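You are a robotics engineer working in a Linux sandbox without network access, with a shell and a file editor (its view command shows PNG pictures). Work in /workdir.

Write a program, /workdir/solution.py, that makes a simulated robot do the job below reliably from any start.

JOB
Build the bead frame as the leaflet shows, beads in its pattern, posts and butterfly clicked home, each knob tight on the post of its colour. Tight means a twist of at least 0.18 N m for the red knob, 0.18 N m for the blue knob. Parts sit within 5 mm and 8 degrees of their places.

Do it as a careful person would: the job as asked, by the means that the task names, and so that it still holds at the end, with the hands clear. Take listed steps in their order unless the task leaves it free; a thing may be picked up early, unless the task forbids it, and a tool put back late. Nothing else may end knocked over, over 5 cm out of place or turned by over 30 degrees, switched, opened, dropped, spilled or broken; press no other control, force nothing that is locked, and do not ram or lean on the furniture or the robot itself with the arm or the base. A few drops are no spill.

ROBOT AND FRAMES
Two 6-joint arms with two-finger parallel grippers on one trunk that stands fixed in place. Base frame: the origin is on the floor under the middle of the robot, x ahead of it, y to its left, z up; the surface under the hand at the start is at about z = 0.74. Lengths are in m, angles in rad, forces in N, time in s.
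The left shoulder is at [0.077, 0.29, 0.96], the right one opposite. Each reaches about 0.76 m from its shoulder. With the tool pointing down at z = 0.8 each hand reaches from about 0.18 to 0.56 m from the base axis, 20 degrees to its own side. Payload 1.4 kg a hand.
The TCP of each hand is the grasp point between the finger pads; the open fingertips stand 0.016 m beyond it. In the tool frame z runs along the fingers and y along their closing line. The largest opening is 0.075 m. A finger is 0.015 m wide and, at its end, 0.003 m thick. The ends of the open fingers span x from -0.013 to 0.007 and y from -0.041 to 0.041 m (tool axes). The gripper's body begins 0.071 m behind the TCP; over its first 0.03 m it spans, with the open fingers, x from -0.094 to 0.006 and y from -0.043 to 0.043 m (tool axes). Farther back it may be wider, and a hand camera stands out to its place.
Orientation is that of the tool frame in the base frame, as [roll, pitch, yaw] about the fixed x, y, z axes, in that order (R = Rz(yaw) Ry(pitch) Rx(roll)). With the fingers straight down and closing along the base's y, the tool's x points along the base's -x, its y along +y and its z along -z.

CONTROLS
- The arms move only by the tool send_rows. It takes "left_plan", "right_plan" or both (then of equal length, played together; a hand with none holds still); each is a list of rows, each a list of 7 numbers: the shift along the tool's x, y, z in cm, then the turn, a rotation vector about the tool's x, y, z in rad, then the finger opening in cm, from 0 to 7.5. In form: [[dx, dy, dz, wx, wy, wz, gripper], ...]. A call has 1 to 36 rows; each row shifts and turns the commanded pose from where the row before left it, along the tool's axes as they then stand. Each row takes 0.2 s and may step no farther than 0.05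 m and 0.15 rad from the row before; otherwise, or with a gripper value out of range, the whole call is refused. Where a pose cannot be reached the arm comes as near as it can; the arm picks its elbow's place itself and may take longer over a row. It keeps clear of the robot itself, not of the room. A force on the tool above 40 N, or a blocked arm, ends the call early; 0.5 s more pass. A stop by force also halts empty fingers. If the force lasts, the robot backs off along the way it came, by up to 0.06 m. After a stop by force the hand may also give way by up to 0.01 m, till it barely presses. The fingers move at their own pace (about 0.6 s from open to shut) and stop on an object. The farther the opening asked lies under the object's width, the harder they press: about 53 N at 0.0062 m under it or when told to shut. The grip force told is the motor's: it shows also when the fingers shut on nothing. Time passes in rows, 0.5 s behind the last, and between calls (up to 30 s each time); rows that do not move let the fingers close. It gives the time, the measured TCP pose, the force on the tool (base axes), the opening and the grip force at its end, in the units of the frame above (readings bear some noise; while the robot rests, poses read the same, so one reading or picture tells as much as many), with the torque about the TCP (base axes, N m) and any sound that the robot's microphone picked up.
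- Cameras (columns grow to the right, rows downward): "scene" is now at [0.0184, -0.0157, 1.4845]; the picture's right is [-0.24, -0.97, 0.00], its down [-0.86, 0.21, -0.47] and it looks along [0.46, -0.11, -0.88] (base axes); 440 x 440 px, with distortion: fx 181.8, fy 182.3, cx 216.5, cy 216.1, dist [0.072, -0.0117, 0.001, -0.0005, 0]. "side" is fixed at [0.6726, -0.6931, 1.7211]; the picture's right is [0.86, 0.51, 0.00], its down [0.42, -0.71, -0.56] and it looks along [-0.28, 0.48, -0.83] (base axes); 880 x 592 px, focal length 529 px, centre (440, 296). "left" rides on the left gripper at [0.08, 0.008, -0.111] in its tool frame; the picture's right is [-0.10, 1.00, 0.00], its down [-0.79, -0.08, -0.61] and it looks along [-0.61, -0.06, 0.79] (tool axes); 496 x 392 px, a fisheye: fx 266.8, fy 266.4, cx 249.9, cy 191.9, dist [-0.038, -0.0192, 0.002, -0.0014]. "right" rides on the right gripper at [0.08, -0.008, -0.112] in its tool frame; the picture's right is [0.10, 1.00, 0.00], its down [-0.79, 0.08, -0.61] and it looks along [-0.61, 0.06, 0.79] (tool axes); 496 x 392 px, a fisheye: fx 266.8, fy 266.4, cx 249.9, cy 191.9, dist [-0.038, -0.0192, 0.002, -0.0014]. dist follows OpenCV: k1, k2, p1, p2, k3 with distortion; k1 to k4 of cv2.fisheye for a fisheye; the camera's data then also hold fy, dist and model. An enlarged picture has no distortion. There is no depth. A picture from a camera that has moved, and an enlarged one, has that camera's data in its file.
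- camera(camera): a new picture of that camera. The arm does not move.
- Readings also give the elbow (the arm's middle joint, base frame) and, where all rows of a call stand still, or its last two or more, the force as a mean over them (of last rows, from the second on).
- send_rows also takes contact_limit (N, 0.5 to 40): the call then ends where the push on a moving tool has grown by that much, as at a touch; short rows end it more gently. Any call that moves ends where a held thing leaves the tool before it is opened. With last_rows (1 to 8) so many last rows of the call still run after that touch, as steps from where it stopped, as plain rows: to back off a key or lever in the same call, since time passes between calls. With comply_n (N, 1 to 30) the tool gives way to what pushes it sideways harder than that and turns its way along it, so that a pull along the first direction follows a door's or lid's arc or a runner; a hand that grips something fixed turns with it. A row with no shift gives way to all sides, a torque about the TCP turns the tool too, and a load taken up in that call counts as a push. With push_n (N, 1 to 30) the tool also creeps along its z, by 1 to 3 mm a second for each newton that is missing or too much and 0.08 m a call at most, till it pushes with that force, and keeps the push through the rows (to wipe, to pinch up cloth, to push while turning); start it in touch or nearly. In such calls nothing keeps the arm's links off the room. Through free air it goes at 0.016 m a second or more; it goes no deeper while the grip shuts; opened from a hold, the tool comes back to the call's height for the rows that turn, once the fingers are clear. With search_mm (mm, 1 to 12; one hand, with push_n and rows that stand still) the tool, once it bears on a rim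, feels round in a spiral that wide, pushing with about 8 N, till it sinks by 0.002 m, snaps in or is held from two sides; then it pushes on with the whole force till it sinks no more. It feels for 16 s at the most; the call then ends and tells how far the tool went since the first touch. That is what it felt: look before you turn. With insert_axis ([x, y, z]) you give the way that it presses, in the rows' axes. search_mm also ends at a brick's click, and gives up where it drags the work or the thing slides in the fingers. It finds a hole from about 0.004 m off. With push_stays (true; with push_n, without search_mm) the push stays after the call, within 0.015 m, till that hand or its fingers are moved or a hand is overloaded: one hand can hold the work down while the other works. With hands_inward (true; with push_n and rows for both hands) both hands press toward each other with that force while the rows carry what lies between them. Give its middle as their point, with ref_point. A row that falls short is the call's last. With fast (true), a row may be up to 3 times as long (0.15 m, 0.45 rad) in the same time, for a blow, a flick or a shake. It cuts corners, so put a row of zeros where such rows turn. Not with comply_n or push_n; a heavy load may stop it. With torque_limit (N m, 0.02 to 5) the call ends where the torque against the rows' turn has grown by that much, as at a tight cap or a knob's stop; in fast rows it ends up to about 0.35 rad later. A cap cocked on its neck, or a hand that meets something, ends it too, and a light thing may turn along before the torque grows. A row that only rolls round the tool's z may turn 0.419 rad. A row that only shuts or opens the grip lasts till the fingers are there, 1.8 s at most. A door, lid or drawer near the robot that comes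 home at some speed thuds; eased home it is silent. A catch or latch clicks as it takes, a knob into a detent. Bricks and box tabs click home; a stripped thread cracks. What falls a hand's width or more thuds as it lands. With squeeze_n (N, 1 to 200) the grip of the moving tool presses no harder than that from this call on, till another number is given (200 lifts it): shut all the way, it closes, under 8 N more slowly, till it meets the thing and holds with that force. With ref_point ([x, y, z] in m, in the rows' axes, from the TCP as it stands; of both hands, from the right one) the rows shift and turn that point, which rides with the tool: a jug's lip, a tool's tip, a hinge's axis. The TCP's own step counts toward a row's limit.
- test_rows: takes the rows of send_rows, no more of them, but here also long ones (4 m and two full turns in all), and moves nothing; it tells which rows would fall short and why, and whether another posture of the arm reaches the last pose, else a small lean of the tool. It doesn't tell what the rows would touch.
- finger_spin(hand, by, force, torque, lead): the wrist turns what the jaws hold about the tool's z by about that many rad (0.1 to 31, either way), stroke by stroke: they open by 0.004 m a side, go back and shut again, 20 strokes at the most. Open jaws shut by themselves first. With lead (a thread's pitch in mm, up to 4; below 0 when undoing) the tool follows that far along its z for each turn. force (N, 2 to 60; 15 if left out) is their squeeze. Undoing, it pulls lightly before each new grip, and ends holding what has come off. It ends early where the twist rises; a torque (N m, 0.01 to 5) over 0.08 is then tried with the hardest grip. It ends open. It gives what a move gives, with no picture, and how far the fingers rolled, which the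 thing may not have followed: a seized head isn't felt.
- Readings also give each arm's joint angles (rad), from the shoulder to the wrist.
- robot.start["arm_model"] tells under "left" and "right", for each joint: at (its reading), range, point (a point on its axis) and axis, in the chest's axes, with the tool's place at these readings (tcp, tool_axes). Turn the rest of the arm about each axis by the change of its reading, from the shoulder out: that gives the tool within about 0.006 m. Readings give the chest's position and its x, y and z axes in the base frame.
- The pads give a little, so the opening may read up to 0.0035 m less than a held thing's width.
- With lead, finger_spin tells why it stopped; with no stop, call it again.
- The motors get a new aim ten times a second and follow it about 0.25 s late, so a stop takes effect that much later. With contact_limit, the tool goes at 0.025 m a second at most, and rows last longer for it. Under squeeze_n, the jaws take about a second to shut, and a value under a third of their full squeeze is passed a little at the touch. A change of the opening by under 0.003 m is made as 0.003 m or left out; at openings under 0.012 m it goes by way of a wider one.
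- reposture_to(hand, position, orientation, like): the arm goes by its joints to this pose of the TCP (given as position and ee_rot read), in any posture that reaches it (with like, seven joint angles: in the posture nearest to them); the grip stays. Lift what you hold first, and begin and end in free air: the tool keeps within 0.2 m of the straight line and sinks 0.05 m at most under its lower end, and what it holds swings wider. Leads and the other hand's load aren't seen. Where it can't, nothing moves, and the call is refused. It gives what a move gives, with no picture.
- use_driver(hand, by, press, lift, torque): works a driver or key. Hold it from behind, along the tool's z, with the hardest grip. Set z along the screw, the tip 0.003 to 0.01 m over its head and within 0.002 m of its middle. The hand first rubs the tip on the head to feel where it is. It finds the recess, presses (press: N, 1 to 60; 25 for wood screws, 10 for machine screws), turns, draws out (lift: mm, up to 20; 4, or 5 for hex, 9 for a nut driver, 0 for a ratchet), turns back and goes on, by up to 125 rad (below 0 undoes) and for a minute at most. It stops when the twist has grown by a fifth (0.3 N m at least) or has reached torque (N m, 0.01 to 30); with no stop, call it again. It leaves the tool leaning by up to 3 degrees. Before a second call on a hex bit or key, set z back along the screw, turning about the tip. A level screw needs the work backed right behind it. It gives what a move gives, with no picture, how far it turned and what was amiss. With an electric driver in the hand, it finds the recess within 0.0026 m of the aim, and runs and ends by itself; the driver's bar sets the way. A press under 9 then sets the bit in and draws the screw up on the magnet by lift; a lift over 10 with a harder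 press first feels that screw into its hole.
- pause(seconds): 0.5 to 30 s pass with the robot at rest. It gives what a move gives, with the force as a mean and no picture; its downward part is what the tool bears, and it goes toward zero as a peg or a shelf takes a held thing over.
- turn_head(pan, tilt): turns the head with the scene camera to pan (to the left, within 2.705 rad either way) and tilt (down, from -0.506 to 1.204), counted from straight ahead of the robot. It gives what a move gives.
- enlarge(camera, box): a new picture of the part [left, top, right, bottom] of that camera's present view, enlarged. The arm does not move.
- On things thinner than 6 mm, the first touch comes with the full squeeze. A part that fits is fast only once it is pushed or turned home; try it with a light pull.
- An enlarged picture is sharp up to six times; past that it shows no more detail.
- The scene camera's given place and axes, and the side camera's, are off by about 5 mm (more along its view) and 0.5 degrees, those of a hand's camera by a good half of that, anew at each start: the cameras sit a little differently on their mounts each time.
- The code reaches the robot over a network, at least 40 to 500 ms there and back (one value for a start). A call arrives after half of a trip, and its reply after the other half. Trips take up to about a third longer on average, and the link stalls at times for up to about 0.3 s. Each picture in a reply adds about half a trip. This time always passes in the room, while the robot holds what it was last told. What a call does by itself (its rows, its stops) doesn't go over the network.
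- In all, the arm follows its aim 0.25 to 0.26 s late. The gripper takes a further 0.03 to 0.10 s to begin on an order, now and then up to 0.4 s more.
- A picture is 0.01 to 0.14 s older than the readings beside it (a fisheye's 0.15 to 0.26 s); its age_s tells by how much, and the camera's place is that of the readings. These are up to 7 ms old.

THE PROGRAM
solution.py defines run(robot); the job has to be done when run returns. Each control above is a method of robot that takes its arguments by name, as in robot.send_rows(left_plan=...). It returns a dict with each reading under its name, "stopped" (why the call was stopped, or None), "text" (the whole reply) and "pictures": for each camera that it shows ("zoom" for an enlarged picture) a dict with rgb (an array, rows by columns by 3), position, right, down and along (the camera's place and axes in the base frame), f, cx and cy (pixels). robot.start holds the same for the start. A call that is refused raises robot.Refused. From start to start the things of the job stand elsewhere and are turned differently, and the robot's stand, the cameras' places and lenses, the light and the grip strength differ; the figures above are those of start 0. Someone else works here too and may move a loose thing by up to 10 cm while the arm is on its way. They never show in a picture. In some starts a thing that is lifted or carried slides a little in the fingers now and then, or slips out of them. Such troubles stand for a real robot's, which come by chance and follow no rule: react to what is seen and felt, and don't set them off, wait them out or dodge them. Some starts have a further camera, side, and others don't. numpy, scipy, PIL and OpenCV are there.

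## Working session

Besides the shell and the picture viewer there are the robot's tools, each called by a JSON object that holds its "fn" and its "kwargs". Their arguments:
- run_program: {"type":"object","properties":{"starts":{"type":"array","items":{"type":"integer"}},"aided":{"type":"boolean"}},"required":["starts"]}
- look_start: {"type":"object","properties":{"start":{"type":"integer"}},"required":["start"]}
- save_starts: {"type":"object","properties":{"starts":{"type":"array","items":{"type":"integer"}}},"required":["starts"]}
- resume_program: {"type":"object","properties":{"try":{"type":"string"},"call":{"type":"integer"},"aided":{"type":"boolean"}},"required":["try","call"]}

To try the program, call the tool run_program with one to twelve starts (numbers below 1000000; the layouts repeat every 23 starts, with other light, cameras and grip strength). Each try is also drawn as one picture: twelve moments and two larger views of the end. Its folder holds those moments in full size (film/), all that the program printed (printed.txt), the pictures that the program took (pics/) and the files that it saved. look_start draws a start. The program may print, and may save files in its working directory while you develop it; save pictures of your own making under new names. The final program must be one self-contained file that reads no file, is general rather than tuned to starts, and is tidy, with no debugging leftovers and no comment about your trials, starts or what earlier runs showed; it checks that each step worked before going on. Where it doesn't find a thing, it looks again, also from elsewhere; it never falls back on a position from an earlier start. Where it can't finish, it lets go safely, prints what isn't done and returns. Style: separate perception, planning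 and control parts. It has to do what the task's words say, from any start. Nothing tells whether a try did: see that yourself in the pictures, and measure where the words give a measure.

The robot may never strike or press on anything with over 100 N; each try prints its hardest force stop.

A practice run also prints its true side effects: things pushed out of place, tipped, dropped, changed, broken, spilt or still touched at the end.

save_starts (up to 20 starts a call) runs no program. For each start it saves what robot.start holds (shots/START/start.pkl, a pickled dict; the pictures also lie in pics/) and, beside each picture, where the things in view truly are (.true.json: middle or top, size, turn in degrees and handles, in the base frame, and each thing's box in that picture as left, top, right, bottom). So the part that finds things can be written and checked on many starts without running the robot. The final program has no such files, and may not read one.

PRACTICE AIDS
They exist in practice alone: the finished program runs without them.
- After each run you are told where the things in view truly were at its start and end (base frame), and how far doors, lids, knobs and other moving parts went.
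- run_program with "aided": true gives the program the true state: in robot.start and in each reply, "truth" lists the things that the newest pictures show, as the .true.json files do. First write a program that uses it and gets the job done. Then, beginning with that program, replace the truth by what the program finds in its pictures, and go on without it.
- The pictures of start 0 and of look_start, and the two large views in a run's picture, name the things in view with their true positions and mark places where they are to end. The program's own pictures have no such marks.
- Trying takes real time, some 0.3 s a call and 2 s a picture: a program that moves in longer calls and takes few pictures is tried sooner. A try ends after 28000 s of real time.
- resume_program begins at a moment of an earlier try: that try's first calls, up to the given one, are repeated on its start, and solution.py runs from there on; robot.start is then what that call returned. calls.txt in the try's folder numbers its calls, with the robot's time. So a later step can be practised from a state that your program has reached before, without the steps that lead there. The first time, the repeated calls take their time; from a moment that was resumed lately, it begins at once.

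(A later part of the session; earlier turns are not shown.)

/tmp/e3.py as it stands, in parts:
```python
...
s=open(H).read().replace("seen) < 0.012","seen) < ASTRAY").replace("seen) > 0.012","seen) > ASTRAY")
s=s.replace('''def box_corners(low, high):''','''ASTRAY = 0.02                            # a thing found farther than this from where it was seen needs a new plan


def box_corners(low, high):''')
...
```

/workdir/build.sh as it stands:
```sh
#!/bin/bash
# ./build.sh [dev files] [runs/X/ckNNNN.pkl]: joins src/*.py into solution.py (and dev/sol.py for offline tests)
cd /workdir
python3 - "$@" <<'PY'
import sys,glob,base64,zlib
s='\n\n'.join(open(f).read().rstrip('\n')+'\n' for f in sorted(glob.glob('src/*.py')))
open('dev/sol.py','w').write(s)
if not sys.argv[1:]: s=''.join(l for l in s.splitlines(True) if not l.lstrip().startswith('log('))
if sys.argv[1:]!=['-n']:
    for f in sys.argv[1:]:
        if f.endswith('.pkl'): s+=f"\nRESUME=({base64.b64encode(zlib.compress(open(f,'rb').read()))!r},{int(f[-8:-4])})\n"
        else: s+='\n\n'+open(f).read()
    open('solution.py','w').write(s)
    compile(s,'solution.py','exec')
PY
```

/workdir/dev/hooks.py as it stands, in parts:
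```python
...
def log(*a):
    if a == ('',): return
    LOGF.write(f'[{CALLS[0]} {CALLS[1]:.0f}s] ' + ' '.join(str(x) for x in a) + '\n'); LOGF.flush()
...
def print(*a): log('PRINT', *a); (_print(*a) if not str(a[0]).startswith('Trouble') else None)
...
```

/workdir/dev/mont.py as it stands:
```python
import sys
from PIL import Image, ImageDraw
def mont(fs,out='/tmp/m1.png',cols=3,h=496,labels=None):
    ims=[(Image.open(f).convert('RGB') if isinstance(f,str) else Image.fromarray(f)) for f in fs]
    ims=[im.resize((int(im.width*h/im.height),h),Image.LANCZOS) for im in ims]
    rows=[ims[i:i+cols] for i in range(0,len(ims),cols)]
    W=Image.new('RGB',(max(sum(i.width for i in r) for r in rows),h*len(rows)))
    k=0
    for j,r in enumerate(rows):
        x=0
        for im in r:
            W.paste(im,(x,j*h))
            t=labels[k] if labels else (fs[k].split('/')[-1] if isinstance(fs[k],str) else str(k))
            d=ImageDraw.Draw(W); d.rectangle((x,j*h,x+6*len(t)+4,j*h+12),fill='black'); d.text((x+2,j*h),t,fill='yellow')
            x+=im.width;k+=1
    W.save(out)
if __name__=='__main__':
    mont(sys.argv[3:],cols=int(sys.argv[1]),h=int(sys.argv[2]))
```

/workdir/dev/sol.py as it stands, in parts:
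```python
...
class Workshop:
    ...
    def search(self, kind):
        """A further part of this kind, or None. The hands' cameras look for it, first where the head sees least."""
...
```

```bash
cd /workdir; grep -v "refine\|fit " runs/049_start171/log.txt | cut -c1-170 | head -90
```

```text
[1172 0s] BUILD 16 blue knob
[1172 0s] empty_hand
[1172 0s]   plan right blue knob [ 0.384 -0.491  0.75 ] slant 0 cost 2.2 to [ 0.283 -0.464  0.939]
[1172 0s] take right
[1182 1382s]   gripping (0.1 -0.7 0.7 | 0.1 -0.1 0.0)
[1184 1385s] hover right blue knob
[1195 1393s]   miss (0.5 1.1 25.6 | 0.1 -0.0 0.2)
[1199 1395s]   miss (-0.1 0.2 22.5 | -0.0 0.0 0.2)
[1200 1399s]   bear (-1.4 -0.4 9.2 | 0.0 0.0 0.0)
[1201 1400s]   bear (-1.8 -1.9 6.3 | 0.0 0.0 0.0)
[1202 1402s]   bear (-1.8 -1.9 6.3 | 0.0 0.0 0.0)
[1206 1402s]   seen (-1.0 -2.1 6.9 | 0.0 0.0 0.0)
[1206 1402s]   stroke 7.5 False 0.08
[1213 1422s]   stroke 6.53 False 0.07
[1220 1442s]   stroke 6.12 False 0.11
[1221 1444s]   call send_rows right {'torque_limit': 0.4, 'push_n': 3} F [3.2, -1.3, 4.4] w 0.0314 stopped in row 4 (right hand): the torque grew by the amount asked; the
[1228 1450s]   stroke 6.31 True -0.09
[1267 1490s]   stroke 5.55 False -0.09
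[1274 1509s]   stroke 4.77 False 0.11
[1281 1528s]   stroke 3.33 False 0.08
[1319 1567s]   stroke 3.34 False 0.08
[1357 1606s]   stroke 2.65 False 0.08
[1395 1645s]   stroke 1.4 False 0.08
[1433 1684s]   stroke 0.73 False 0.08
[1459 1706s]   twists [0.09 0.14 0.22 0.37 0.35 0.61]
[1464 1709s] RESULT blue knob (-0.3 1.4 -0.5 | 0.0 0.0 0.0)
[1464 1709s] CHECKPOINT built 17
[1464 1709s] BUILD 17 butterfly
[1464 1709s] empty_hand
[1464 1709s]   plan right butterfly [ 0.481 -0.588  0.79 ] slant 10 cost 0.8 to [ 0.302 -0.343  0.931]
[1464 1709s] take right
[1476 1719s]   gripping (0.1 -0.4 0.3 | 0.1 -0.2 -0.2)
[1481 1723s] hover right butterfly
[1487 1728s]   head view (-0.8 -1.9 -1.5 | 0.1 -0.0 -0.3) 0.99 173.0
[1492 1731s]   miss (-0.5 -0.6 24.8 | 0.1 -0.0 0.2)
[1496 1733s]   miss (-0.0 1.1 20.4 | -0.0 -0.0 0.2)
[1500 1735s]   miss (0.3 1.0 18.4 | -0.1 -0.2 0.2)
[1503 1737s]   miss (0.6 1.1 17.3 | -0.1 -0.2 0.1)
[1505 1740s]   bear (-0.1 -0.5 2.9 | 0.0 0.0 0.0)
[1506 1742s]   bear (-0.1 -0.3 -0.1 | 0.0 0.0 0.0)
[1507 1743s]   bear (-0.1 -0.2 -0.2 | 0.0 0.0 0.0)
[1509 1746s]   click 9 (-0.6 0.4 -0.8 | -0.3 -0.1 0.4)
[1511 1749s]   click 13 (-1.4 0.1 -0.5 | -0.3 0.2 0.2)
[1513 1752s]   call send_rows right {'push_n': 17} F [-2.0, 0.0, 14.8] w 0.013 heard: snap
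[1513 1752s]   click 17 (-1.6 -0.1 -2.1 | -0.5 0.4 0.2)
[1522 1758s] RESULT butterfly (0.2 1.4 0.7 | 0.0 0.0 0.0)
[1522 1758s] CHECKPOINT built 18
[1522 1758s] empty_hand
[1523 1763s] PRINT The bead frame is built.
[1523 1763s] real 508 cpu 20
```

```bash
cd /workdir; ./build.sh dev/hooks.py; rm -rf /tmp/src_050; cp -r src /tmp/src_050
```

```text
(no output)
```

{"fn": "run_program", "kwargs": {"starts": [184,190,191,194,197,198,199,201,202,203,205,206]}}

```text
start 184: the program ran to its end; ended at 1719 s after 1413 calls; force stops 0; side effects: none; picture: runs/050_start184/film.png
truly, at the start (base frame, m): frame base middle [0.468, -0.183, 0.762], turned -91.0 degrees; wooden rod middle [0.537, 0.181, 0.827], turned 177.0 degrees; wooden rod middle [0.534, 0.116, 0.827], turned 177.0 degrees; wooden rod middle [0.531, 0.051, 0.827], turned 177.0 degrees; ball bead middle [0.288, -0.102, 0.757], turned -140.0 degrees; ball bead middle [0.399, 0.05, 0.757], turned -10.0 degrees; ball bead middle [0.624, 0.166, 0.757], turned -168.0 degrees; cube bead middle [0.289, 0.246, 0.757], turned -87.0 degrees; cube bead middle [0.319, 0.364, 0.757], turned 53.0 degrees; cube bead middle [0.502, 0.268, 0.757], turned -24.0 degrees; drum bead middle [0.478, 0.343, 0.757], turned -124.0 degrees; drum bead middle [0.228, 0.032, 0.757], turned 132.0 degrees; drum bead middle [0.369, 0.294, 0.757], turned 169.0 degrees; top rail middle [0.247, -0.426, 0.754], turned -82.0 degrees; red post middle [0.524, -0.452, 0.843], turned -101.0 degrees; red knob middle [0.352, -0.306, 0.75], turned 63.0 degrees
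truly, at the end (base frame, m): frame base middle [0.301, 0.002, 0.762], turned -88.0 degrees; wooden rod middle [0.298, 0.067, 0.842], turned 54.0 degrees; wooden rod middle [0.301, 0.003, 0.842], turned 59.0 degrees; wooden rod middle [0.303, -0.061, 0.842], turned 92.0 degrees; ball bead middle [0.298, 0.066, 0.801], turned -104.0 degrees; ball bead middle [0.301, 0.003, 0.836], turned 2.0 degrees; ball bead middle [0.303, -0.061, 0.871], turned -145.0 degrees; cube bead middle [0.298, 0.068, 0.871], turned -178.0 degrees; cube bead middle [0.304, -0.061, 0.836], turned 3.0 degrees; cube bead middle [0.302, 0.001, 0.801], turned -178.0 degrees; drum bead middle [0.304, -0.062, 0.801], turned 85.0 degrees; drum bead middle [0.302, 0.003, 0.871], turned 149.0 degrees; drum bead middle [0.298, 0.067, 0.836], turned 170.0 degrees; top rail middle [0.301, 0.003, 0.926], turned 92.0 degrees; red post middle [0.296, 0.137, 0.858], turned 2.0 degrees; red knob middle [0.296, 0.137, 0.951], turned -3.0 degrees
The bead frame is built.

start 190: the program ran to its end; ended at 1818 s after 1585 calls; force stops 0; side effects: none; picture: runs/050_start190/film.png
truly, at the start (base frame, m): frame base middle [0.487, -0.04, 0.762], turned -95.0 degrees; wooden rod middle [0.563, 0.323, 0.827], turned -176.0 degrees; wooden rod middle [0.567, 0.258, 0.827], turned -176.0 degrees; wooden rod middle [0.571, 0.193, 0.827], turned -176.0 degrees; ball bead middle [0.43, 0.478, 0.757], turned 12.0 degrees; ball bead middle [0.325, 0.043, 0.757], turned -67.0 degrees; ball bead middle [0.447, 0.256, 0.757], turned 179.0 degrees; cube bead middle [0.284, 0.195, 0.757], turned -62.0 degrees; cube bead middle [0.36, 0.192, 0.757], turned 75.0 degrees; cube bead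 middle [0.456, 0.371, 0.757], turned -93.0 degrees; drum bead middle [0.326, -0.058, 0.757], turned -54.0 degrees; drum bead middle [0.369, 0.327, 0.757], turned -137.0 degrees; drum bead middle [0.691, 0.261, 0.757], turned 88.0 degrees; top rail middle [0.345, -0.453, 0.754], turned 104.0 degrees; red post middle [0.649, -0.335, 0.843], turned -103.0 degrees; red knob middle [0.468, -0.292, 0.75], turned -156.0 degrees
truly, at the end (base frame, m): frame base middle [0.341, 0.034, 0.762], turned -92.0 degrees; wooden rod middle [0.344, 0.098, 0.842], turned -171.0 degrees; wooden rod middle [0.342, 0.034, 0.842], turned -177.0 degrees; wooden rod middle [0.339, -0.03, 0.842], turned -171.0 degrees; ball bead middle [0.34, -0.029, 0.871], turned -11.0 degrees; ball bead middle [0.344, 0.099, 0.801], turned -99.0 degrees; ball bead middle [0.341, 0.033, 0.836], turned -173.0 degrees; cube bead middle [0.34, -0.03, 0.836], turned 178.0 degrees; cube bead middle [0.342, 0.034, 0.801], turned 88.0 degrees; cube bead middle [0.344, 0.098, 0.871], turned -92.0 degrees; drum bead middle [0.343, 0.099, 0.836], turned -103.0 degrees; drum bead middle [0.338, -0.03, 0.801], turned 88.0 degrees; drum bead middle [0.342, 0.033, 0.871], turned 100.0 degrees; top rail middle [0.342, 0.035, 0.926], turned -92.0 degrees; red post middle [0.347, 0.169, 0.858], turned -3.0 degrees; red knob middle [0.347, 0.169, 0.951], turned -53.0 degrees
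The bead frame is built.

start 191: the program ran to its end; ended at 2141 s after 1347 calls; force stops 0; side effects: none; picture: runs/050_start191/film.png
truly, at the start (base frame, m): frame base middle [0.466, -0.116, 0.762], turned -91.0 degrees; wooden rod middle [0.442, 0.24, 0.827], turned 158.0 degrees; wooden rod middle [0.418, 0.179, 0.827], turned 158.0 degrees; wooden rod middle [0.394, 0.119, 0.827], turned 158.0 degrees; ball bead middle [0.298, 0.134, 0.757], turned 110.0 degrees; ball bead middle [0.252, -0.052, 0.757], turned 47.0 degrees; ball bead middle [0.267, 0.226, 0.757], turned 163.0 degrees; cube bead middle [0.358, 0.362, 0.757], turned -141.0 degrees; cube bead middle [0.676, 0.222, 0.757], turned -49.0 degrees; cube bead middle [0.335, -0.061, 0.757], turned 141.0 degrees; drum bead middle [0.257, 0.302, 0.757], turned 29.0 degrees; drum bead middle [0.328, 0.019, 0.757], turned 149.0 degrees; drum bead middle [0.575, 0.398, 0.757], turned -57.0 degrees; top rail middle [0.318, -0.437, 0.754], turned -97.0 degrees; red post middle [0.583, -0.384, 0.843], turned -118.0 degrees; red knob middle [0.235, -0.379, 0.75], turned 8.0 degrees
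truly, at the end (base frame, m): frame base middle [0.358, -0.343, 0.762], turned -106.0 degrees; wooden rod middle [0.341, -0.404, 0.842], turned 152.0 degrees; wooden rod middle [0.358, -0.343, 0.842], turned 176.0 degrees; wooden rod middle [0.376, -0.281, 0.842], turned 15.0 degrees; ball bead middle [0.358, -0.343, 0.836], turned 40.0 degrees; ball bead middle [0.375, -0.281, 0.801], turned 176.0 degrees; ball bead middle [0.342, -0.404, 0.871], turned 87.0 degrees; cube bead middle [0.341, -0.404, 0.836], turned 165.0 degrees; cube bead middle [0.377, -0.281, 0.871], turned 164.0 degrees; cube bead middle [0.358, -0.342, 0.801], turned 74.0 degrees; drum bead middle [0.359, -0.342, 0.871], turned -74.0 degrees; drum bead middle [0.341, -0.405, 0.801], turned -29.0 degrees; drum bead middle [0.376, -0.28, 0.836], turned -65.0 degrees; top rail middle [0.359, -0.342, 0.926], turned 74.0 degrees; red post middle [0.395, -0.213, 0.858], turned -15.0 degrees; red knob middle [0.395, -0.213, 0.951], turned -64.0 degrees
The bead frame is built.

start 194: the program ran to its end; ended at 2465 s after 1548 calls; force stops 0; side effects: none; picture: runs/050_start194/film.png
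truly, at the start (base frame, m): frame base middle [0.479, -0.146, 0.762], turned -93.0 degrees; wooden rod middle [0.451, 0.241, 0.827], turned -171.0 degrees; wooden rod middle [0.461, 0.177, 0.827], turned -171.0 degrees; wooden rod middle [0.472, 0.113, 0.827], turned -171.0 degrees; ball bead middle [0.346, 0.067, 0.757], turned 172.0 degrees; ball bead middle [0.347, 0.319, 0.757], turned -75.0 degrees; ball bead middle [0.241, 0.111, 0.757], turned 87.0 degrees; cube bead middle [0.267, 0.006, 0.757], turned -138.0 degrees; cube bead middle [0.421, 0.35, 0.757], turned -49.0 degrees; cube bead middle [0.327, 0.159, 0.757], turned 106.0 degrees; drum bead middle [0.322, -0.087, 0.757], turned -134.0 degrees; drum bead middle [0.252, 0.275, 0.757], turned 118.0 degrees; drum bead middle [0.242, 0.2, 0.757], turned -115.0 degrees; top rail middle [0.297, -0.394, 0.754], turned -85.0 degrees; red post middle [0.481, -0.444, 0.843], turned -91.0 degrees; red knob middle [0.574, -0.514, 0.75], turned 59.0 degrees
truly, at the end (base frame, m): frame base middle [0.29, -0.326, 0.762], turned -96.0 degrees; wooden rod middle [0.284, -0.389, 0.842], turned 168.0 degrees; wooden rod middle [0.291, -0.326, 0.842], turned 50.0 degrees; wooden rod middle [0.297, -0.262, 0.842], turned 57.0 degrees; ball bead middle [0.297, -0.262, 0.801], turned 119.0 degrees; ball bead middle [0.284, -0.388, 0.871], turned -102.0 degrees; ball bead middle [0.29, -0.326, 0.836], turned 159.0 degrees; cube bead middle [0.284, -0.388, 0.836], turned 83.0 degrees; cube bead middle [0.297, -0.261, 0.871], turned -97.0 degrees; cube bead middle [0.291, -0.326, 0.801], turned -94.0 degrees; drum bead middle [0.284, -0.388, 0.801], turned 79.0 degrees; drum bead middle [0.298, -0.261, 0.836],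 turned 112.0 degrees; drum bead middle [0.291, -0.326, 0.871], turned -83.0 degrees; top rail middle [0.291, -0.325, 0.926], turned 84.0 degrees; red post middle [0.305, -0.191, 0.858], turned -6.0 degrees; red knob middle [0.305, -0.191, 0.951], turned 80.0 degrees
The bead frame is built.

start 197: the program ran to its end; ended at 2352 s after 1606 calls; force stops 0; side effects: none; picture: runs/050_start197/film.png
truly, at the start (base frame, m): frame base middle [0.521, -0.108, 0.762], turned -90.0 degrees; wooden rod middle [0.641, 0.274, 0.827], turned -160.0 degrees; wooden rod middle [0.664, 0.213, 0.827], turned -160.0 degrees; wooden rod middle [0.686, 0.152, 0.827], turned -160.0 degrees; ball bead middle [0.387, -0.065, 0.757], turned 73.0 degrees; ball bead middle [0.523, 0.109, 0.757], turned -71.0 degrees; ball bead middle [0.467, 0.262, 0.757], turned 96.0 degrees; cube bead middle [0.335, 0.349, 0.757], turned 37.0 degrees; cube bead middle [0.389, 0.264, 0.757], turned 87.0 degrees; cube bead middle [0.449, 0.373, 0.757], turned 119.0 degrees; drum bead middle [0.309, -0.071, 0.757], turned 22.0 degrees; drum bead middle [0.342, 0.089, 0.757], turned -144.0 degrees; drum bead middle [0.463, 0.195, 0.757], turned -158.0 degrees; top rail middle [0.363, -0.33, 0.754], turned -83.0 degrees; red post middle [0.589, -0.373, 0.843], turned -91.0 degrees; red knob middle [0.277, -0.3, 0.75], turned 25.0 degrees
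truly, at the end (base frame, m): frame base middle [0.35, 0.046, 0.762], turned -90.0 degrees; wooden rod middle [0.349, 0.11, 0.842], turned 71.0 degrees; wooden rod middle [0.35, 0.046, 0.842], turned 105.0 degrees; wooden rod middle [0.35, -0.018, 0.842], turned -174.0 degrees; ball bead middle [0.351, -0.019, 0.871], turned 46.0 degrees; ball bead middle [0.351, 0.045, 0.836], turned -51.0 degrees; ball bead middle [0.35, 0.11, 0.801], turned 91.0 degrees; cube bead middle [0.349, 0.11, 0.871], turned 91.0 degrees; cube bead middle [0.349, 0.046, 0.801], turned -180.0 degrees; cube bead middle [0.351, -0.018, 0.836], turned 90.0 degrees; drum bead middle [0.35, 0.046, 0.871], turned -82.0 degrees; drum bead middle [0.351, -0.018, 0.801], turned -89.0 degrees; drum bead middle [0.35, 0.11, 0.836], turned -164.0 degrees; top rail middle [0.35, 0.046, 0.926], turned 90.0 degrees; red post middle [0.349, 0.181, 0.858], turned 0.0 degrees; red knob middle [0.349, 0.181, 0.951], turned 41.0 degrees
The bead frame is built.

start 198: the program ran to its end; ended at 2227 s after 1543 calls; force stops 0; side effects: none; picture: runs/050_start198/film.png
truly, at the start (base frame, m): frame base middle [0.533, -0.077, 0.762], turned -90.0 degrees; wooden rod middle [0.606, 0.308, 0.827], turned 165.0 degrees; wooden rod middle [0.589, 0.245, 0.827], turned 165.0 degrees; wooden rod middle [0.573, 0.182, 0.827], turned 165.0 degrees; ball bead middle [0.401, 0.14, 0.757], turned -167.0 degrees; ball bead middle [0.335, -0.125, 0.757], turned 6.0 degrees; ball bead middle [0.311, 0.016, 0.757], turned 135.0 degrees; cube bead middle [0.313, 0.305, 0.757], turned -34.0 degrees; cube bead middle [0.464, 0.315, 0.757], turned 134.0 degrees; cube bead middle [0.41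, -0.098, 0.757], turned -89.0 degrees; drum bead middle [0.331, 0.169, 0.757], turned 173.0 degrees; drum bead middle [0.421, 0.397, 0.757], turned -72.0 degrees; drum bead middle [0.421, 0.208, 0.757], turned -81.0 degrees; top rail middle [0.317, -0.339, 0.754], turned 101.0 degrees; red post middle [0.522, -0.32, 0.843], turned -85.0 degrees; red knob middle [0.43, -0.351, 0.75], turned 76.0 degrees
truly, at the end (base frame, m): frame base middle [0.352, -0.009, 0.762], turned -86.0 degrees; wooden rod middle [0.356, -0.073, 0.842], turned -149.0 degrees; wooden rod middle [0.352, -0.009, 0.842], turned 176.0 degrees; wooden rod middle [0.348, 0.055, 0.842], turned 172.0 degrees; ball bead middle [0.357, -0.073, 0.871], turned -150.0 degrees; ball bead middle [0.348, 0.054, 0.801], turned -27.0 degrees; ball bead middle [0.351, -0.009, 0.836], turned 116.0 degrees; cube bead middle [0.349, 0.055, 0.871], turned 3.0 degrees; cube bead middle [0.356, -0.074, 0.836], turned -176.0 degrees; cube bead middle [0.351, -0.01, 0.801], turned 4.0 degrees; drum bead middle [0.351, -0.01, 0.871], turned -172.0 degrees; drum bead middle [0.356, -0.074, 0.801], turned 172.0 degrees; drum bead middle [0.348, 0.055, 0.836], turned -64.0 degrees; top rail middle [0.352, -0.008, 0.926], turned -87.0 degrees; red post middle [0.344, 0.126, 0.858], turned 4.0 degrees; red knob middle [0.344, 0.126, 0.951], turned 178.0 degrees
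The bead frame is built.

start 199: the program ran to its end; ended at 2049 s after 1553 calls; force stops 0; side effects: none; picture: runs/050_start199/film.png
truly, at the start (base frame, m): frame base middle [0.47, -0.078, 0.762], turned 89.0 degrees; wooden rod middle [0.564, 0.359, 0.827], turned 175.0 degrees; wooden rod middle [0.558, 0.295, 0.827], turned 175.0 degrees; wooden rod middle [0.553, 0.23, 0.827], turned 175.0 degrees; ball bead middle [0.47, 0.188, 0.757], turned 16.0 degrees; ball bead middle [0.299, -0.141, 0.757], turned -154.0 degrees; ball bead middle [0.324, -0.059, 0.757], turned 122.0 degrees; cube bead middle [0.508, 0.451, 0.757], turned 29.0 degrees; cube bead middle [0.347, 0.05, 0.757], turned -146.0 degrees; cube bead middle [0.301, 0.251, 0.757], turned -139.0 degrees; drum bead middle [0.335, 0.391, 0.757], turned -103.0 degrees; drum bead middle [0.377, 0.14, 0.757], turned -17.0 degrees; drum bead middle [0.421, 0.331, 0.757], turned -60.0 degrees; top rail middle [0.339, -0.35, 0.754], turned -93.0 degrees; red post middle [0.576, -0.333, 0.843], turned -93.0 degrees; red knob middle [0.482, -0.404, 0.75], turned -30.0 degrees
truly, at the end (base frame, m): frame base middle [0.353, 0.003, 0.762], turned 85.0 degrees; wooden rod middle [0.358, 0.067, 0.842], turned 94.0 degrees; wooden rod middle [0.353, 0.003, 0.842], turned -138.0 degrees; wooden rod middle [0.348, -0.061, 0.842], turned 160.0 degrees; ball bead middle [0.352, 0.002, 0.836], turned 22.0 degrees; ball bead middle [0.358, 0.068, 0.871], turned 114.0 degrees; ball bead middle [0.347, -0.061, 0.801], turned -125.0 degrees; cube bead middle [0.358, 0.067, 0.836], turned -6.0 degrees; cube bead middle [0.353, 0.003, 0.801], turned 175.0 degrees; cube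 bead middle [0.348, -0.062, 0.871], turned -95.0 degrees; drum bead middle [0.347, -0.06, 0.836], turned -116.0 degrees; drum bead middle [0.358, 0.067, 0.801], turned 31.0 degrees; drum bead middle [0.353, 0.003, 0.871], turned 135.0 degrees; top rail middle [0.353, 0.002, 0.926], turned 85.0 degrees; red post middle [0.342, -0.132, 0.858], turned -95.0 degrees; red knob middle [0.342, -0.132, 0.951], turned 121.0 degrees
The bead frame is built.

start 201: the program ran to its end; ended at 2192 s after 1573 calls; force stops 0; side effects: none; picture: runs/050_start201/film.png
truly, at the start (base frame, m): frame base middle [0.502, -0.17, 0.762], turned -91.0 degrees; wooden rod middle [0.584, 0.194, 0.827], turned 180.0 degrees; wooden rod middle [0.584, 0.129, 0.827], turned 180.0 degrees; wooden rod middle [0.584, 0.064, 0.827], turned 180.0 degrees; ball bead middle [0.501, 0.119, 0.757], turned 57.0 degrees; ball bead middle [0.298, -0.153, 0.757], turned -166.0 degrees; ball bead middle [0.566, 0.313, 0.757], turned 17.0 degrees; cube bead middle [0.309, 0.205, 0.757], turned 30.0 degrees; cube bead middle [0.384, 0.375, 0.757], turned 53.0 degrees; cube bead middle [0.494, 0.042, 0.757], turned 152.0 degrees; drum bead middle [0.365, -0.042, 0.757], turned 143.0 degrees; drum bead middle [0.41, 0.193, 0.757], turned 1.0 degrees; drum bead middle [0.749, 0.211, 0.757], turned 54.0 degrees; top rail middle [0.336, -0.488, 0.754], turned -71.0 degrees; red post middle [0.539, -0.413, 0.843], turned -116.0 degrees; red knob middle [0.613, -0.161, 0.75], turned 91.0 degrees
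truly, at the end (base frame, m): frame base middle [0.357, -0.042, 0.762], turned -93.0 degrees; wooden rod middle [0.36, 0.022, 0.842], turned 59.0 degrees; wooden rod middle [0.356, -0.042, 0.842], turned 99.0 degrees; wooden rod middle [0.354, -0.106, 0.842], turned 96.0 degrees; ball bead middle [0.356, -0.042, 0.836], turned 67.0 degrees; ball bead middle [0.359, 0.022, 0.801], turned 128.0 degrees; ball bead middle [0.354, -0.105, 0.871], turned -8.0 degrees; cube bead middle [0.359, 0.021, 0.871], turned 87.0 degrees; cube bead middle [0.355, -0.042, 0.801], turned -2.0 degrees; cube bead middle [0.353, -0.106, 0.836], turned 88.0 degrees; drum bead middle [0.354, -0.105, 0.801], turned -165.0 degrees; drum bead middle [0.36, 0.023, 0.836], turned -177.0 degrees; drum bead middle [0.356, -0.042, 0.871], turned 65.0 degrees; top rail middle [0.357, -0.041, 0.926], turned 87.0 degrees; red post middle [0.363, 0.093, 0.858], turned -3.0 degrees; red knob middle [0.363, 0.093, 0.951], turned -110.0 degrees
The bead frame is built.

start 202: the program ran to its end; ended at 2007 s after 1505 calls; force stops 0; side effects: none; picture: runs/050_start202/film.png
truly, at the start (base frame, m): frame base middle [0.489, -0.011, 0.762], turned -94.0 degrees; wooden rod middle [0.501, 0.393, 0.827], turned -174.0 degrees; wooden rod middle [0.509, 0.328, 0.827], turned -174.0 degrees; wooden rod middle [0.516, 0.264, 0.827], turned -174.0 degrees; ball bead middle [0.322, 0.171, 0.757], turned -10.0 degrees; ball bead middle [0.402, 0.248, 0.757], turned 83.0 degrees; ball bead middle [0.617, 0.41, 0.757], turned -81.0 degrees; cube bead middle [0.411, 0.322, 0.757], turned 151.0 degrees; cube bead middle [0.317, 0.299, 0.757], turned 99.0 degrees; cube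 bead middle [0.243, 0.107, 0.757], turned 92.0 degrees; drum bead middle [0.35, 0.086, 0.757], turned 73.0 degrees; drum bead middle [0.367, 0.439, 0.757], turned -125.0 degrees; drum bead middle [0.269, 0.422, 0.757], turned 137.0 degrees; top rail middle [0.326, -0.4, 0.754], turned -81.0 degrees; red post middle [0.53, -0.302, 0.843], turned -62.0 degrees; red knob middle [0.369, 0.022, 0.75], turned 90.0 degrees
truly, at the end (base frame, m): frame base middle [0.306, 0.016, 0.762], turned -90.0 degrees; wooden rod middle [0.306, 0.08, 0.842], turned -26.0 degrees; wooden rod middle [0.307, -0.048, 0.842], turned 141.0 degrees; wooden rod middle [0.306, 0.016, 0.842], turned 148.0 degrees; ball bead middle [0.307, 0.016, 0.836], turned -139.0 degrees; ball bead middle [0.305, 0.081, 0.801], turned 82.0 degrees; ball bead middle [0.307, -0.048, 0.871], turned -156.0 degrees; cube bead middle [0.307, -0.049, 0.836], turned 1.0 degrees; cube bead middle [0.306, 0.081, 0.871], turned 0.0 degrees; cube bead middle [0.306, 0.015, 0.801], turned 1.0 degrees; drum bead middle [0.305, 0.08, 0.836], turned -1.0 degrees; drum bead middle [0.306, 0.016, 0.871], turned -139.0 degrees; drum bead middle [0.306, -0.048, 0.801], turned 14.0 degrees; top rail middle [0.306, 0.017, 0.926], turned 90.0 degrees; red post middle [0.305, 0.151, 0.858], turned 0.0 degrees; red knob middle [0.305, 0.151, 0.951], turned -123.0 degrees
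The bead frame is built.

start 203: the program ran to its end; ended at 1828 s after 1619 calls; force stops 0; side effects: none; picture: runs/050_start203/film.png
truly, at the start (base frame, m): frame base middle [0.535, -0.038, 0.762], turned -95.0 degrees; wooden rod middle [0.569, 0.335, 0.827], turned 173.0 degrees; wooden rod middle [0.561, 0.271, 0.827], turned 173.0 degrees; wooden rod middle [0.554, 0.206, 0.827], turned 173.0 degrees; ball bead middle [0.316, 0.472, 0.757], turned 55.0 degrees; ball bead middle [0.363, 0.073, 0.757], turned 53.0 degrees; ball bead middle [0.396, 0.227, 0.757], turned 133.0 degrees; cube bead middle [0.575, 0.448, 0.757], turned 86.0 degrees; cube bead middle [0.402, -0.002, 0.757], turned 171.0 degrees; cube bead middle [0.702, 0.161, 0.757], turned 68.0 degrees; drum bead middle [0.309, 0.163, 0.757], turned 41.0 degrees; drum bead middle [0.341, 0.339, 0.757], turned -15.0 degrees; drum bead middle [0.478, 0.334, 0.757], turned 89.0 degrees; top rail middle [0.375, -0.219, 0.754], turned -94.0 degrees; red post middle [0.539, -0.363, 0.843], turned -110.0 degrees; red knob middle [0.296, -0.049, 0.75], turned 148.0 degrees
truly, at the end (base frame, m): frame base middle [0.36, 0.008, 0.762], turned -89.0 degrees; wooden rod middle [0.362, -0.056, 0.842], turned 80.0 degrees; wooden rod middle [0.36, 0.008, 0.842], turned 51.0 degrees; wooden rod middle [0.359, 0.072, 0.842], turned 57.0 degrees; ball bead middle [0.361, -0.057, 0.871], turned -131.0 degrees; ball bead middle [0.359, 0.072, 0.801], turned 83.0 degrees; ball bead middle [0.36, 0.009, 0.836], turned 13.0 degrees; cube bead middle [0.361, -0.056, 0.836], turned 90.0 degrees; cube bead middle [0.36, 0.009, 0.801], turned -179.0 degrees; cube bead middle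 [0.36, 0.073, 0.871], turned 91.0 degrees; drum bead middle [0.36, 0.008, 0.871], turned -159.0 degrees; drum bead middle [0.361, -0.056, 0.801], turned 26.0 degrees; drum bead middle [0.36, 0.071, 0.836], turned 44.0 degrees; top rail middle [0.36, 0.009, 0.926], turned -89.0 degrees; red post middle [0.358, 0.143, 0.858], turned 2.0 degrees; red knob middle [0.358, 0.143, 0.951], turned 128.0 degrees
The bead frame is built.

start 205: the program ran to its end; ended at 1755 s after 1502 calls; force stops 0; side effects: none; picture: runs/050_start205/film.png
truly, at the start (base frame, m): frame base middle [0.528, -0.144, 0.762], turned 99.0 degrees; wooden rod middle [0.575, 0.23, 0.827], turned 176.0 degrees; wooden rod middle [0.571, 0.165, 0.827], turned 176.0 degrees; wooden rod middle [0.567, 0.1, 0.827], turned 176.0 degrees; ball bead middle [0.36, 0.303, 0.757], turned 104.0 degrees; ball bead middle [0.472, 0.258, 0.757], turned 29.0 degrees; ball bead middle [0.341, -0.036, 0.757], turned -21.0 degrees; cube bead middle [0.36, -0.133, 0.757], turned -174.0 degrees; cube bead middle [0.358, 0.369, 0.757], turned 21.0 degrees; cube bead middle [0.696, 0.285, 0.757], turned -67.0 degrees; drum bead middle [0.363, 0.107, 0.757], turned -117.0 degrees; drum bead middle [0.35, 0.19, 0.757], turned -87.0 degrees; drum bead middle [0.534, 0.364, 0.757], turned -58.0 degrees; top rail middle [0.364, -0.429, 0.754], turned 89.0 degrees; red post middle [0.6, -0.418, 0.843], turned -102.0 degrees; red knob middle [0.299, -0.176, 0.75], turned -35.0 degrees
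truly, at the end (base frame, m): frame base middle [0.338, -0.003, 0.762], turned 91.0 degrees; wooden rod middle [0.339, -0.067, 0.842], turned 66.0 degrees; wooden rod middle [0.338, -0.003, 0.842], turned -136.0 degrees; wooden rod middle [0.337, 0.061, 0.842], turned -167.0 degrees; ball bead middle [0.339, -0.003, 0.836], turned -78.0 degrees; ball bead middle [0.338, 0.062, 0.871], turned 23.0 degrees; ball bead middle [0.339, -0.066, 0.801], turned -67.0 degrees; cube bead middle [0.34, -0.066, 0.871], turned -179.0 degrees; cube bead middle [0.337, -0.003, 0.801], turned 1.0 degrees; cube bead middle [0.336, 0.06, 0.836], turned -179.0 degrees; drum bead middle [0.34, -0.068, 0.836], turned -170.0 degrees; drum bead middle [0.339, -0.002, 0.871], turned -89.0 degrees; drum bead middle [0.337, 0.061, 0.801], turned -71.0 degrees; top rail middle [0.338, -0.003, 0.926], turned -89.0 degrees; red post middle [0.341, -0.138, 0.858], turned -89.0 degrees; red knob middle [0.341, -0.138, 0.951], turned -4.0 degrees
The bead frame is built.

start 206: the program ran to its end; ended at 1638 s after 1481 calls; force stops 0; side effects: none; picture: runs/050_start206/film.png
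truly, at the start (base frame, m): frame base middle [0.509, -0.142, 0.762], turned -78.0 degrees; wooden rod middle [0.58, 0.235, 0.827], turned 180.0 degrees; wooden rod middle [0.58, 0.17, 0.827], turned 180.0 degrees; wooden rod middle [0.58, 0.105, 0.827], turned 180.0 degrees; ball bead middle [0.392, 0.218, 0.757], turned 59.0 degrees; ball bead middle [0.494, 0.25, 0.757], turned 111.0 degrees; ball bead middle [0.496, 0.155, 0.757], turned 176.0 degrees; cube bead middle [0.323, 0.294, 0.757], turned 63.0 degrees; cube bead middle [0.334, -0.067, 0.757], turned 57.0 degrees; cube bead middle [0.436, 0.081, 0.757], turned -177.0 degrees; drum bead middle [0.486, 0.321, 0.757], turned -7.0 degrees; drum bead middle [0.682, 0.279, 0.757], turned -57.0 degrees; drum bead middle [0.316, 0.19, 0.757], turned 55.0 degrees; top rail middle [0.322, -0.334, 0.754], turned -105.0 degrees; red post middle [0.608, -0.423, 0.843], turned -90.0 degrees; red knob middle [0.54, -0.476, 0.75], turned -166.0 degrees
truly, at the end (base frame, m): frame base middle [0.341, 0.051, 0.762], turned -92.0 degrees; wooden rod middle [0.343, 0.115, 0.842], turned 55.0 degrees; wooden rod middle [0.341, 0.051, 0.842], turned 89.0 degrees; wooden rod middle [0.338, -0.013, 0.842], turned 167.0 degrees; ball bead middle [0.342, 0.114, 0.801], turned 172.0 degrees; ball bead middle [0.342, 0.05, 0.836], turned 106.0 degrees; ball bead middle [0.338, -0.013, 0.871], turned 98.0 degrees; cube bead middle [0.343, 0.116, 0.871], turned -2.0 degrees; cube bead middle [0.341, 0.051, 0.801], turned -2.0 degrees; cube bead middle [0.338, -0.014, 0.836], turned 179.0 degrees; drum bead middle [0.339, -0.014, 0.801], turned 26.0 degrees; drum bead middle [0.34, 0.05, 0.871], turned -40.0 degrees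; drum bead middle [0.343, 0.114, 0.836], turned 43.0 degrees; top rail middle [0.341, 0.051, 0.926], turned 88.0 degrees; red post middle [0.345, 0.186, 0.858], turned -2.0 degrees; red knob middle [0.345, 0.186, 0.951], turned 36.0 degrees
The bead frame is built.
```

```bash
cd /workdir; for d in runs/050_*; do echo "== $d"; awk '/BUILD/{k=$0; sub(/.*BUILD/,"",k)} /PRINT Tr|PRINT Giv|rake |press_home|reclaim|LEARNED|SLID|Trace|Error|thud|crack|search $/{print $0 "   <" k}' $d/log.txt | cut -c1-140; done
```

```text
== runs/050_start184
[293 409s] LEARNED [5.9039 4.9104 8.    ]   < 1 rod
[453 566s] PRINT Trouble: the drum is not where it was seen.   < 5 drum
== runs/050_start190
[124 185s] PRINT Trouble: the drum is not where it was seen.   <
== runs/050_start191
== runs/050_start194
[83 142s] search    <
[97 187s] PRINT Trouble: the rail is not where it was seen.   <
[1216 1951s] LEARNED [-0.0272 -0.4802 -0.9422]   < 16 blue knob
== runs/050_start197
[1252 1836s] LEARNED [ 0.0981 -0.2595 -0.5499]   < 16 blue knob
== runs/050_start198
[1194 1726s]   rake blue knob [ 0.703 -0.425  0.75 ] 44 [ 0.0273 -0.0053  0.0345] [-0.0785  0.0153 -0.    ]   < 16 blue knob
== runs/050_start199
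[814 1070s] PRINT Trouble: the blue knob is not where it was seen.   < 13 blue post
[832 1093s]   rake blue knob [ 0.745 -0.4    0.751] 64 [-0.0202 -0.0576  0.1614] [-0.0791  0.0117 -0.    ]   < 13 blue post
[847 1110s] PRINT Trouble: the blue knob has not come along.   < 13 blue post
== runs/050_start201
== runs/050_start202
[325 510s] PRINT Trouble: the rod is not where it was seen.   < 1 rod
[972 1252s] LEARNED [-0.3641 -1.0889  2.    ]   < 15 red knob
== runs/050_start203
[656 794s]   rake cube [0.703 0.159 0.756] 47 [ 0.0306 -0.0066  0.0406] [-0.0782  0.0168 -0.    ]   < 9 cube
== runs/050_start205
[221 297s] PRINT Trouble: the base has slipped out of the right hand.   <
== runs/050_start206
[78 112s] PRINT Trouble: the cube is not where it was seen.   <
```

```bash
cd /workdir; cat > /tmp/kn.py <<'E'
import re,glob,sys
for f in sorted(glob.glob('runs/%s_*/log.txt'%sys.argv[1])):
    L=open(f).read().split('\n'); out=[]; kind=''
    for l in L:
        m=re.search(r'BUILD \d+ (.*)',l)
        if m: kind=m.group(1)
        if 'knob' in kind:
            m=re.search(r'seen \(([-\d.]+) ([-\d.]+) ([-\d.]+)',l)
            if m: out.append('v%s(%.1f)'%(m.group(3),(float(m.group(1))**2+float(m.group(2))**2)**.5))
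            if 'search_mm' in l: out.append('S')
            m=re.search(r'twists \[(.*)\]',l)
            if m: out.append('T'+'/'.join(m.group(1).split()[-3:]))
        if 'snap' in l: out.append('snap:'+kind[:4])
        m=re.search(r'RESULT (.*knob|butterfly|.*post) \(([^|]*) \|',l)
        if m: out.append('z'+m.group(2).split()[2]+' |')
    print(f[14:-8],' '.join(out))
E
python3 /tmp/kn.py 050
```

```text
184 snap:red  z0.0 | snap:blue z-0.0 | v12.0(0.6) S v7.4(1.4) T0.2/0.42/0.48 z0.7 | v6.7(1.6) T0.24/0.36/0.53 z1.2 | snap:butt z-0.1 |
190 snap:red  z0.0 | snap:blue z-0.0 | v5.2(0.6) T0.21/0.34/0.48 z0.7 | v6.9(0.7) T0.29/0.33/0.45 z0.1 | snap:butt z0.8 |
191 snap:red  z-0.0 | snap:blue z-0.0 | v7.8(1.8) T0.2/0.3/0.46 z0.7 | v5.4(0.6) T0.14/0.38/0.46 z-0.5 | snap:butt z2.2 |
194 snap:red  z-0.0 | snap:blue z-0.0 | v7.2(1.4) T0.26/0.28/0.5 z0.3 | v11.4(0.9) S v11.1(1.2) v6.7(2.1) T0.2/0.34/0.58 z0.8 | snap:butt z0.4 |
197 snap:red  z0.0 | snap:blue z-0.0 | v6.3(1.3) T0.18/0.35/0.43 z0.3 | v11.2(2.7) S v11.5(4.5) v6.9(0.7) T0.28/0.32/0.44 z-0.4 | snap:butt z1.0 |
198 snap:red  z0.0 | snap:blue z0.0 | v12.0(0.4) S v7.2(1.5) T0.16/0.37/0.54 z0.6 | v6.2(1.3) T0.29/0.37/0.59 z-0.1 | snap:butt z-1.0 |
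199 snap:red  z-0.0 | snap:blue z0.0 | v6.8(0.1) T0.24/0.33/0.59 z0.1 | v7.0(1.6) T0.26/0.32/0.5 z-0.4 | snap:butt z0.9 |
201 snap:red  z0.0 | snap:blue z-0.0 | v5.8(0.5) T0.22/0.31/0.46 z0.7 | v6.5(1.3) T-0.01/0.36/0.42 z-0.1 | snap:butt z-0.5 |
202 snap:red  z-0.0 | snap:blue z-0.0 | v14.0(1.2) S v14.0(2.2) v8.8(1.5) T0.03/0.36/0.44 z0.2 | v6.1(1.0) T0.28/0.4/0.48 z0.1 | snap:butt z0.4 |
203 snap:red  z-0.0 | snap:blue z0.0 | v5.6(0.8) T0.29/0.34/0.59 z1.0 | v6.5(1.2) T0.28/0.4/0.45 z0.3 | snap:butt z-1.0 |
205 snap:red  z0.0 | snap:blue z-0.0 | v6.0(0.9) T0.26/0.43/0.6 z0.6 | v6.2(0.3) T0.17/0.28/0.45 z0.1 | snap:butt z1.1 |
206 snap:red  z-0.0 | snap:blue z-0.0 | v6.2(1.7) T0.28/0.42/0.56 z0.2 | v10.7(3.0) S v5.0(0.7) T0.28/0.42/0.46 z-0.1 | snap:butt z-0.8 |
```

```bash
cd /workdir; grep -B4 "RESULT .*post" runs/050_start184/log.txt runs/050_start203/log.txt -h | cut -c1-150; ls runs/050_start184/film; python3 - <<'E'
from PIL import Image
im=Image.open('/workdir/runs/050_start184/film.png'); print(im.size)
E
```

```text
[758 901s]   click 17 (-0.7 -1.1 -4.1 | -0.1 -0.2 0.0)
[764 907s]   fit base 1 (-0.2 -0.2 -1.4 | -0.2 0.4 -0.1) sup 0.99 mer 0.99 n 155
[766 907s]   refine base 2 (0.2 -0.3 0.1 | 0.1 0.1 0.1) sup 0.99 mer 0.99 n 271 z 0.7387
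[767 907s]   fit red post 1 (-0.3 0.1 0.0 | 0.0 0.1 -0.1) sup 1.00 mer 1.00 n 49
[767 907s] RESULT red post (-0.1 0.0 0.0 | 0.0 0.0 0.0)
--
[821 961s]   fit base 1 (-1.3 1.1 -0.5 | -0.0 -0.1 0.3) sup 0.92 mer 0.92 n 180
[823 961s]   refine base 2 (-0.1 -0.1 -0.1 | 0.0 0.1 0.0) sup 0.94 mer 0.93 n 347 z 0.7394
[824 961s]   fit blue post 1 (1.0 0.1 -0.0 | -0.0 -0.0 -0.3) sup 1.00 mer 1.00 n 27
[825 961s]   refine blue post 1 (-0.7 -0.2 0.0 | -0.1 -0.0 0.2) sup 1.00 mer 1.00 n 75 z 0.7614
[825 961s] RESULT blue post (0.2 -0.0 -0.0 | 0.0 0.0 0.0)
--
[818 962s]   fit base 1 (1.3 -0.6 0.6 | 0.0 0.4 -0.3) sup 0.98 mer 0.98 n 123
[820 962s]   refine base 2 (-0.6 0.0 -0.4 | -0.0 0.1 -0.1) sup 1.00 mer 1.00 n 213 z 0.7402
[821 962s]   fit red post 1 (0.3 -0.4 -0.0 | 0.0 -0.1 0.0) sup 0.97 mer 0.97 n 39
[822 962s]   refine red post 1 (0.0 0.0 -0.0 | 0.1 -0.0 -0.1) sup 1.00 mer 1.00 n 114 z 0.7622
[822 962s] RESULT red post (0.0 -0.5 -0.0 | 0.0 0.0 0.0)
--
[868 1007s]   click 17 (-0.6 -1.2 -2.3 | -0.1 0.4 -0.2)
[873 1013s]   fit base 1 (0.1 0.3 0.8 | -0.1 -0.1 0.1) sup 0.92 mer 0.91 n 160
[875 1013s]   refine base 2 (0.0 -0.0 -0.4 | -0.0 -0.0 -0.0) sup 0.93 mer 0.93 n 302 z 0.7404
[876 1013s]   fit blue post 1 (1.2 -0.2 0.0 | 0.0 0.0 -0.1) sup 1.00 mer 1.00 n 15
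[876 1013s] RESULT blue post (1.2 -0.2 0.0 | 0.0 0.0 0.0)
00_0s.png
01_39s.png
02_109s.png
03_169s.png
04_284s.png
05_396s.png
06_614s.png
07_838s.png
08_1035s.png
09_1218s.png
10_1504s.png
11_1719s.png
(1280, 1000)
```

View /workdir/runs/050_start191/film.png

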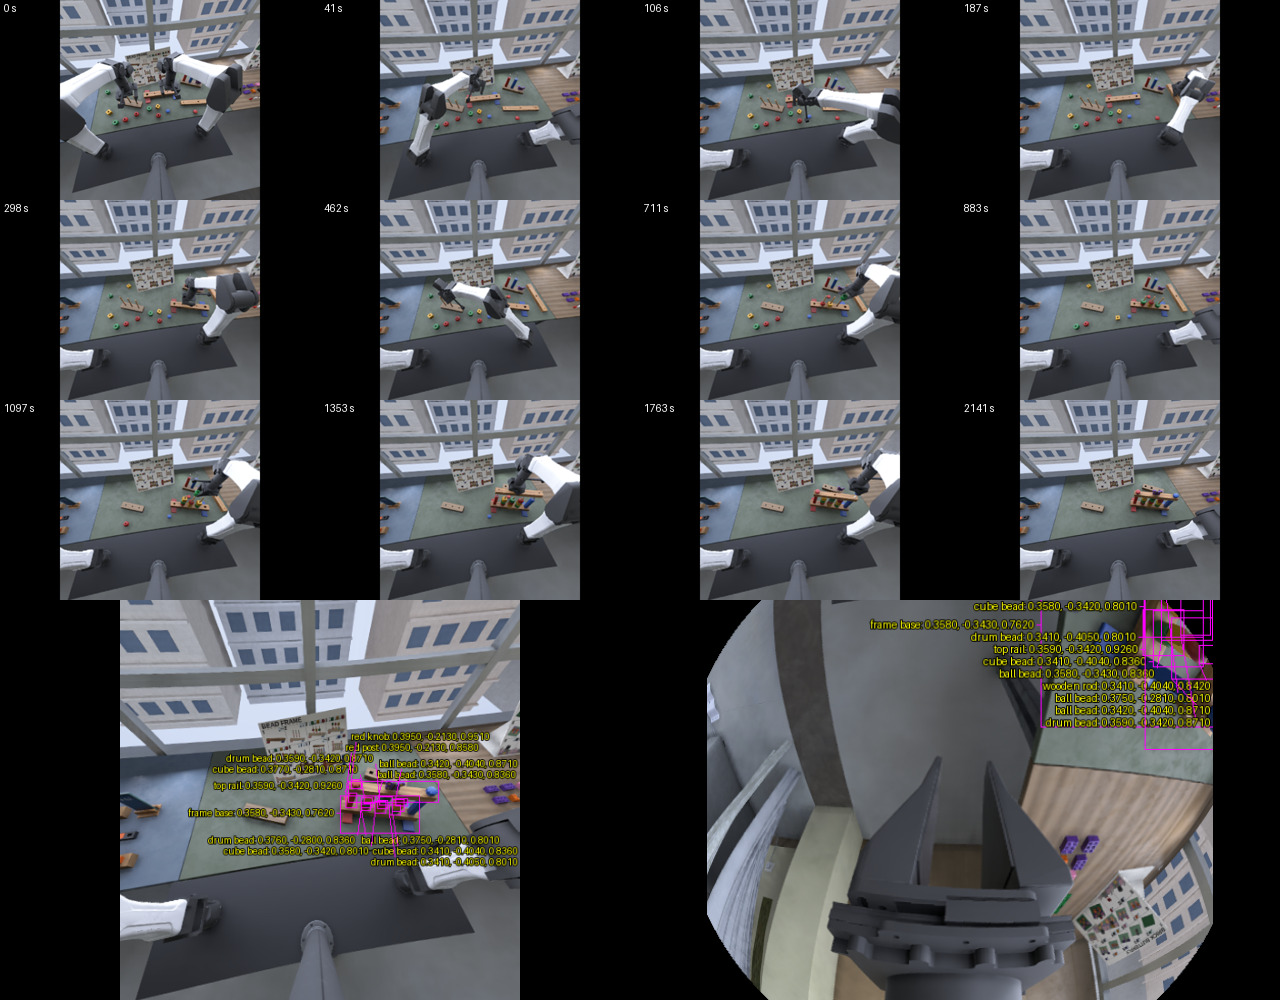

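```bash
cd /workdir; python3 dev/mont.py 6 260 $(for d in runs/050_*; do ls $d/f*_butterfly.jpg | tail -1; ls $d/f*_blueknob.jpg | tail -1; done); grep -h "RESULT butterfly" runs/050_*/log.txt | cut -c1-70
```

```text
[1412 1711s] RESULT butterfly (0.0 0.4 -0.1 | 0.0 0.0 0.0)
[1584 1810s] RESULT butterfly (-0.7 0.3 0.8 | 0.0 0.0 0.0)
[1346 2134s] RESULT butterfly (0.8 1.3 2.2 | 0.0 0.0 0.0)
[1547 2458s] RESULT butterfly (0.1 1.7 0.4 | 0.0 0.0 0.0)
[1605 2340s] RESULT butterfly (-0.8 0.6 1.0 | 0.0 0.0 0.0)
[1542 2218s] RESULT butterfly (-0.0 1.4 -1.0 | 0.0 0.0 0.0)
[1552 2040s] RESULT butterfly (-0.9 -0.9 0.9 | 0.0 0.0 0.0)
[1572 2184s] RESULT butterfly (0.2 0.3 -0.5 | 0.0 0.0 0.0)
[1504 1998s] RESULT butterfly (0.2 -0.9 0.4 | 0.0 0.0 0.0)
[1618 1821s] RESULT butterfly (-0.2 1.0 -1.0 | 0.0 0.0 0.0)
[1501 1748s] RESULT butterfly (-1.0 -1.1 1.1 | 0.0 0.0 0.0)
[1480 1631s] RESULT butterfly (0.1 0.8 -0.8 | 0.0 0.0 0.0)
```

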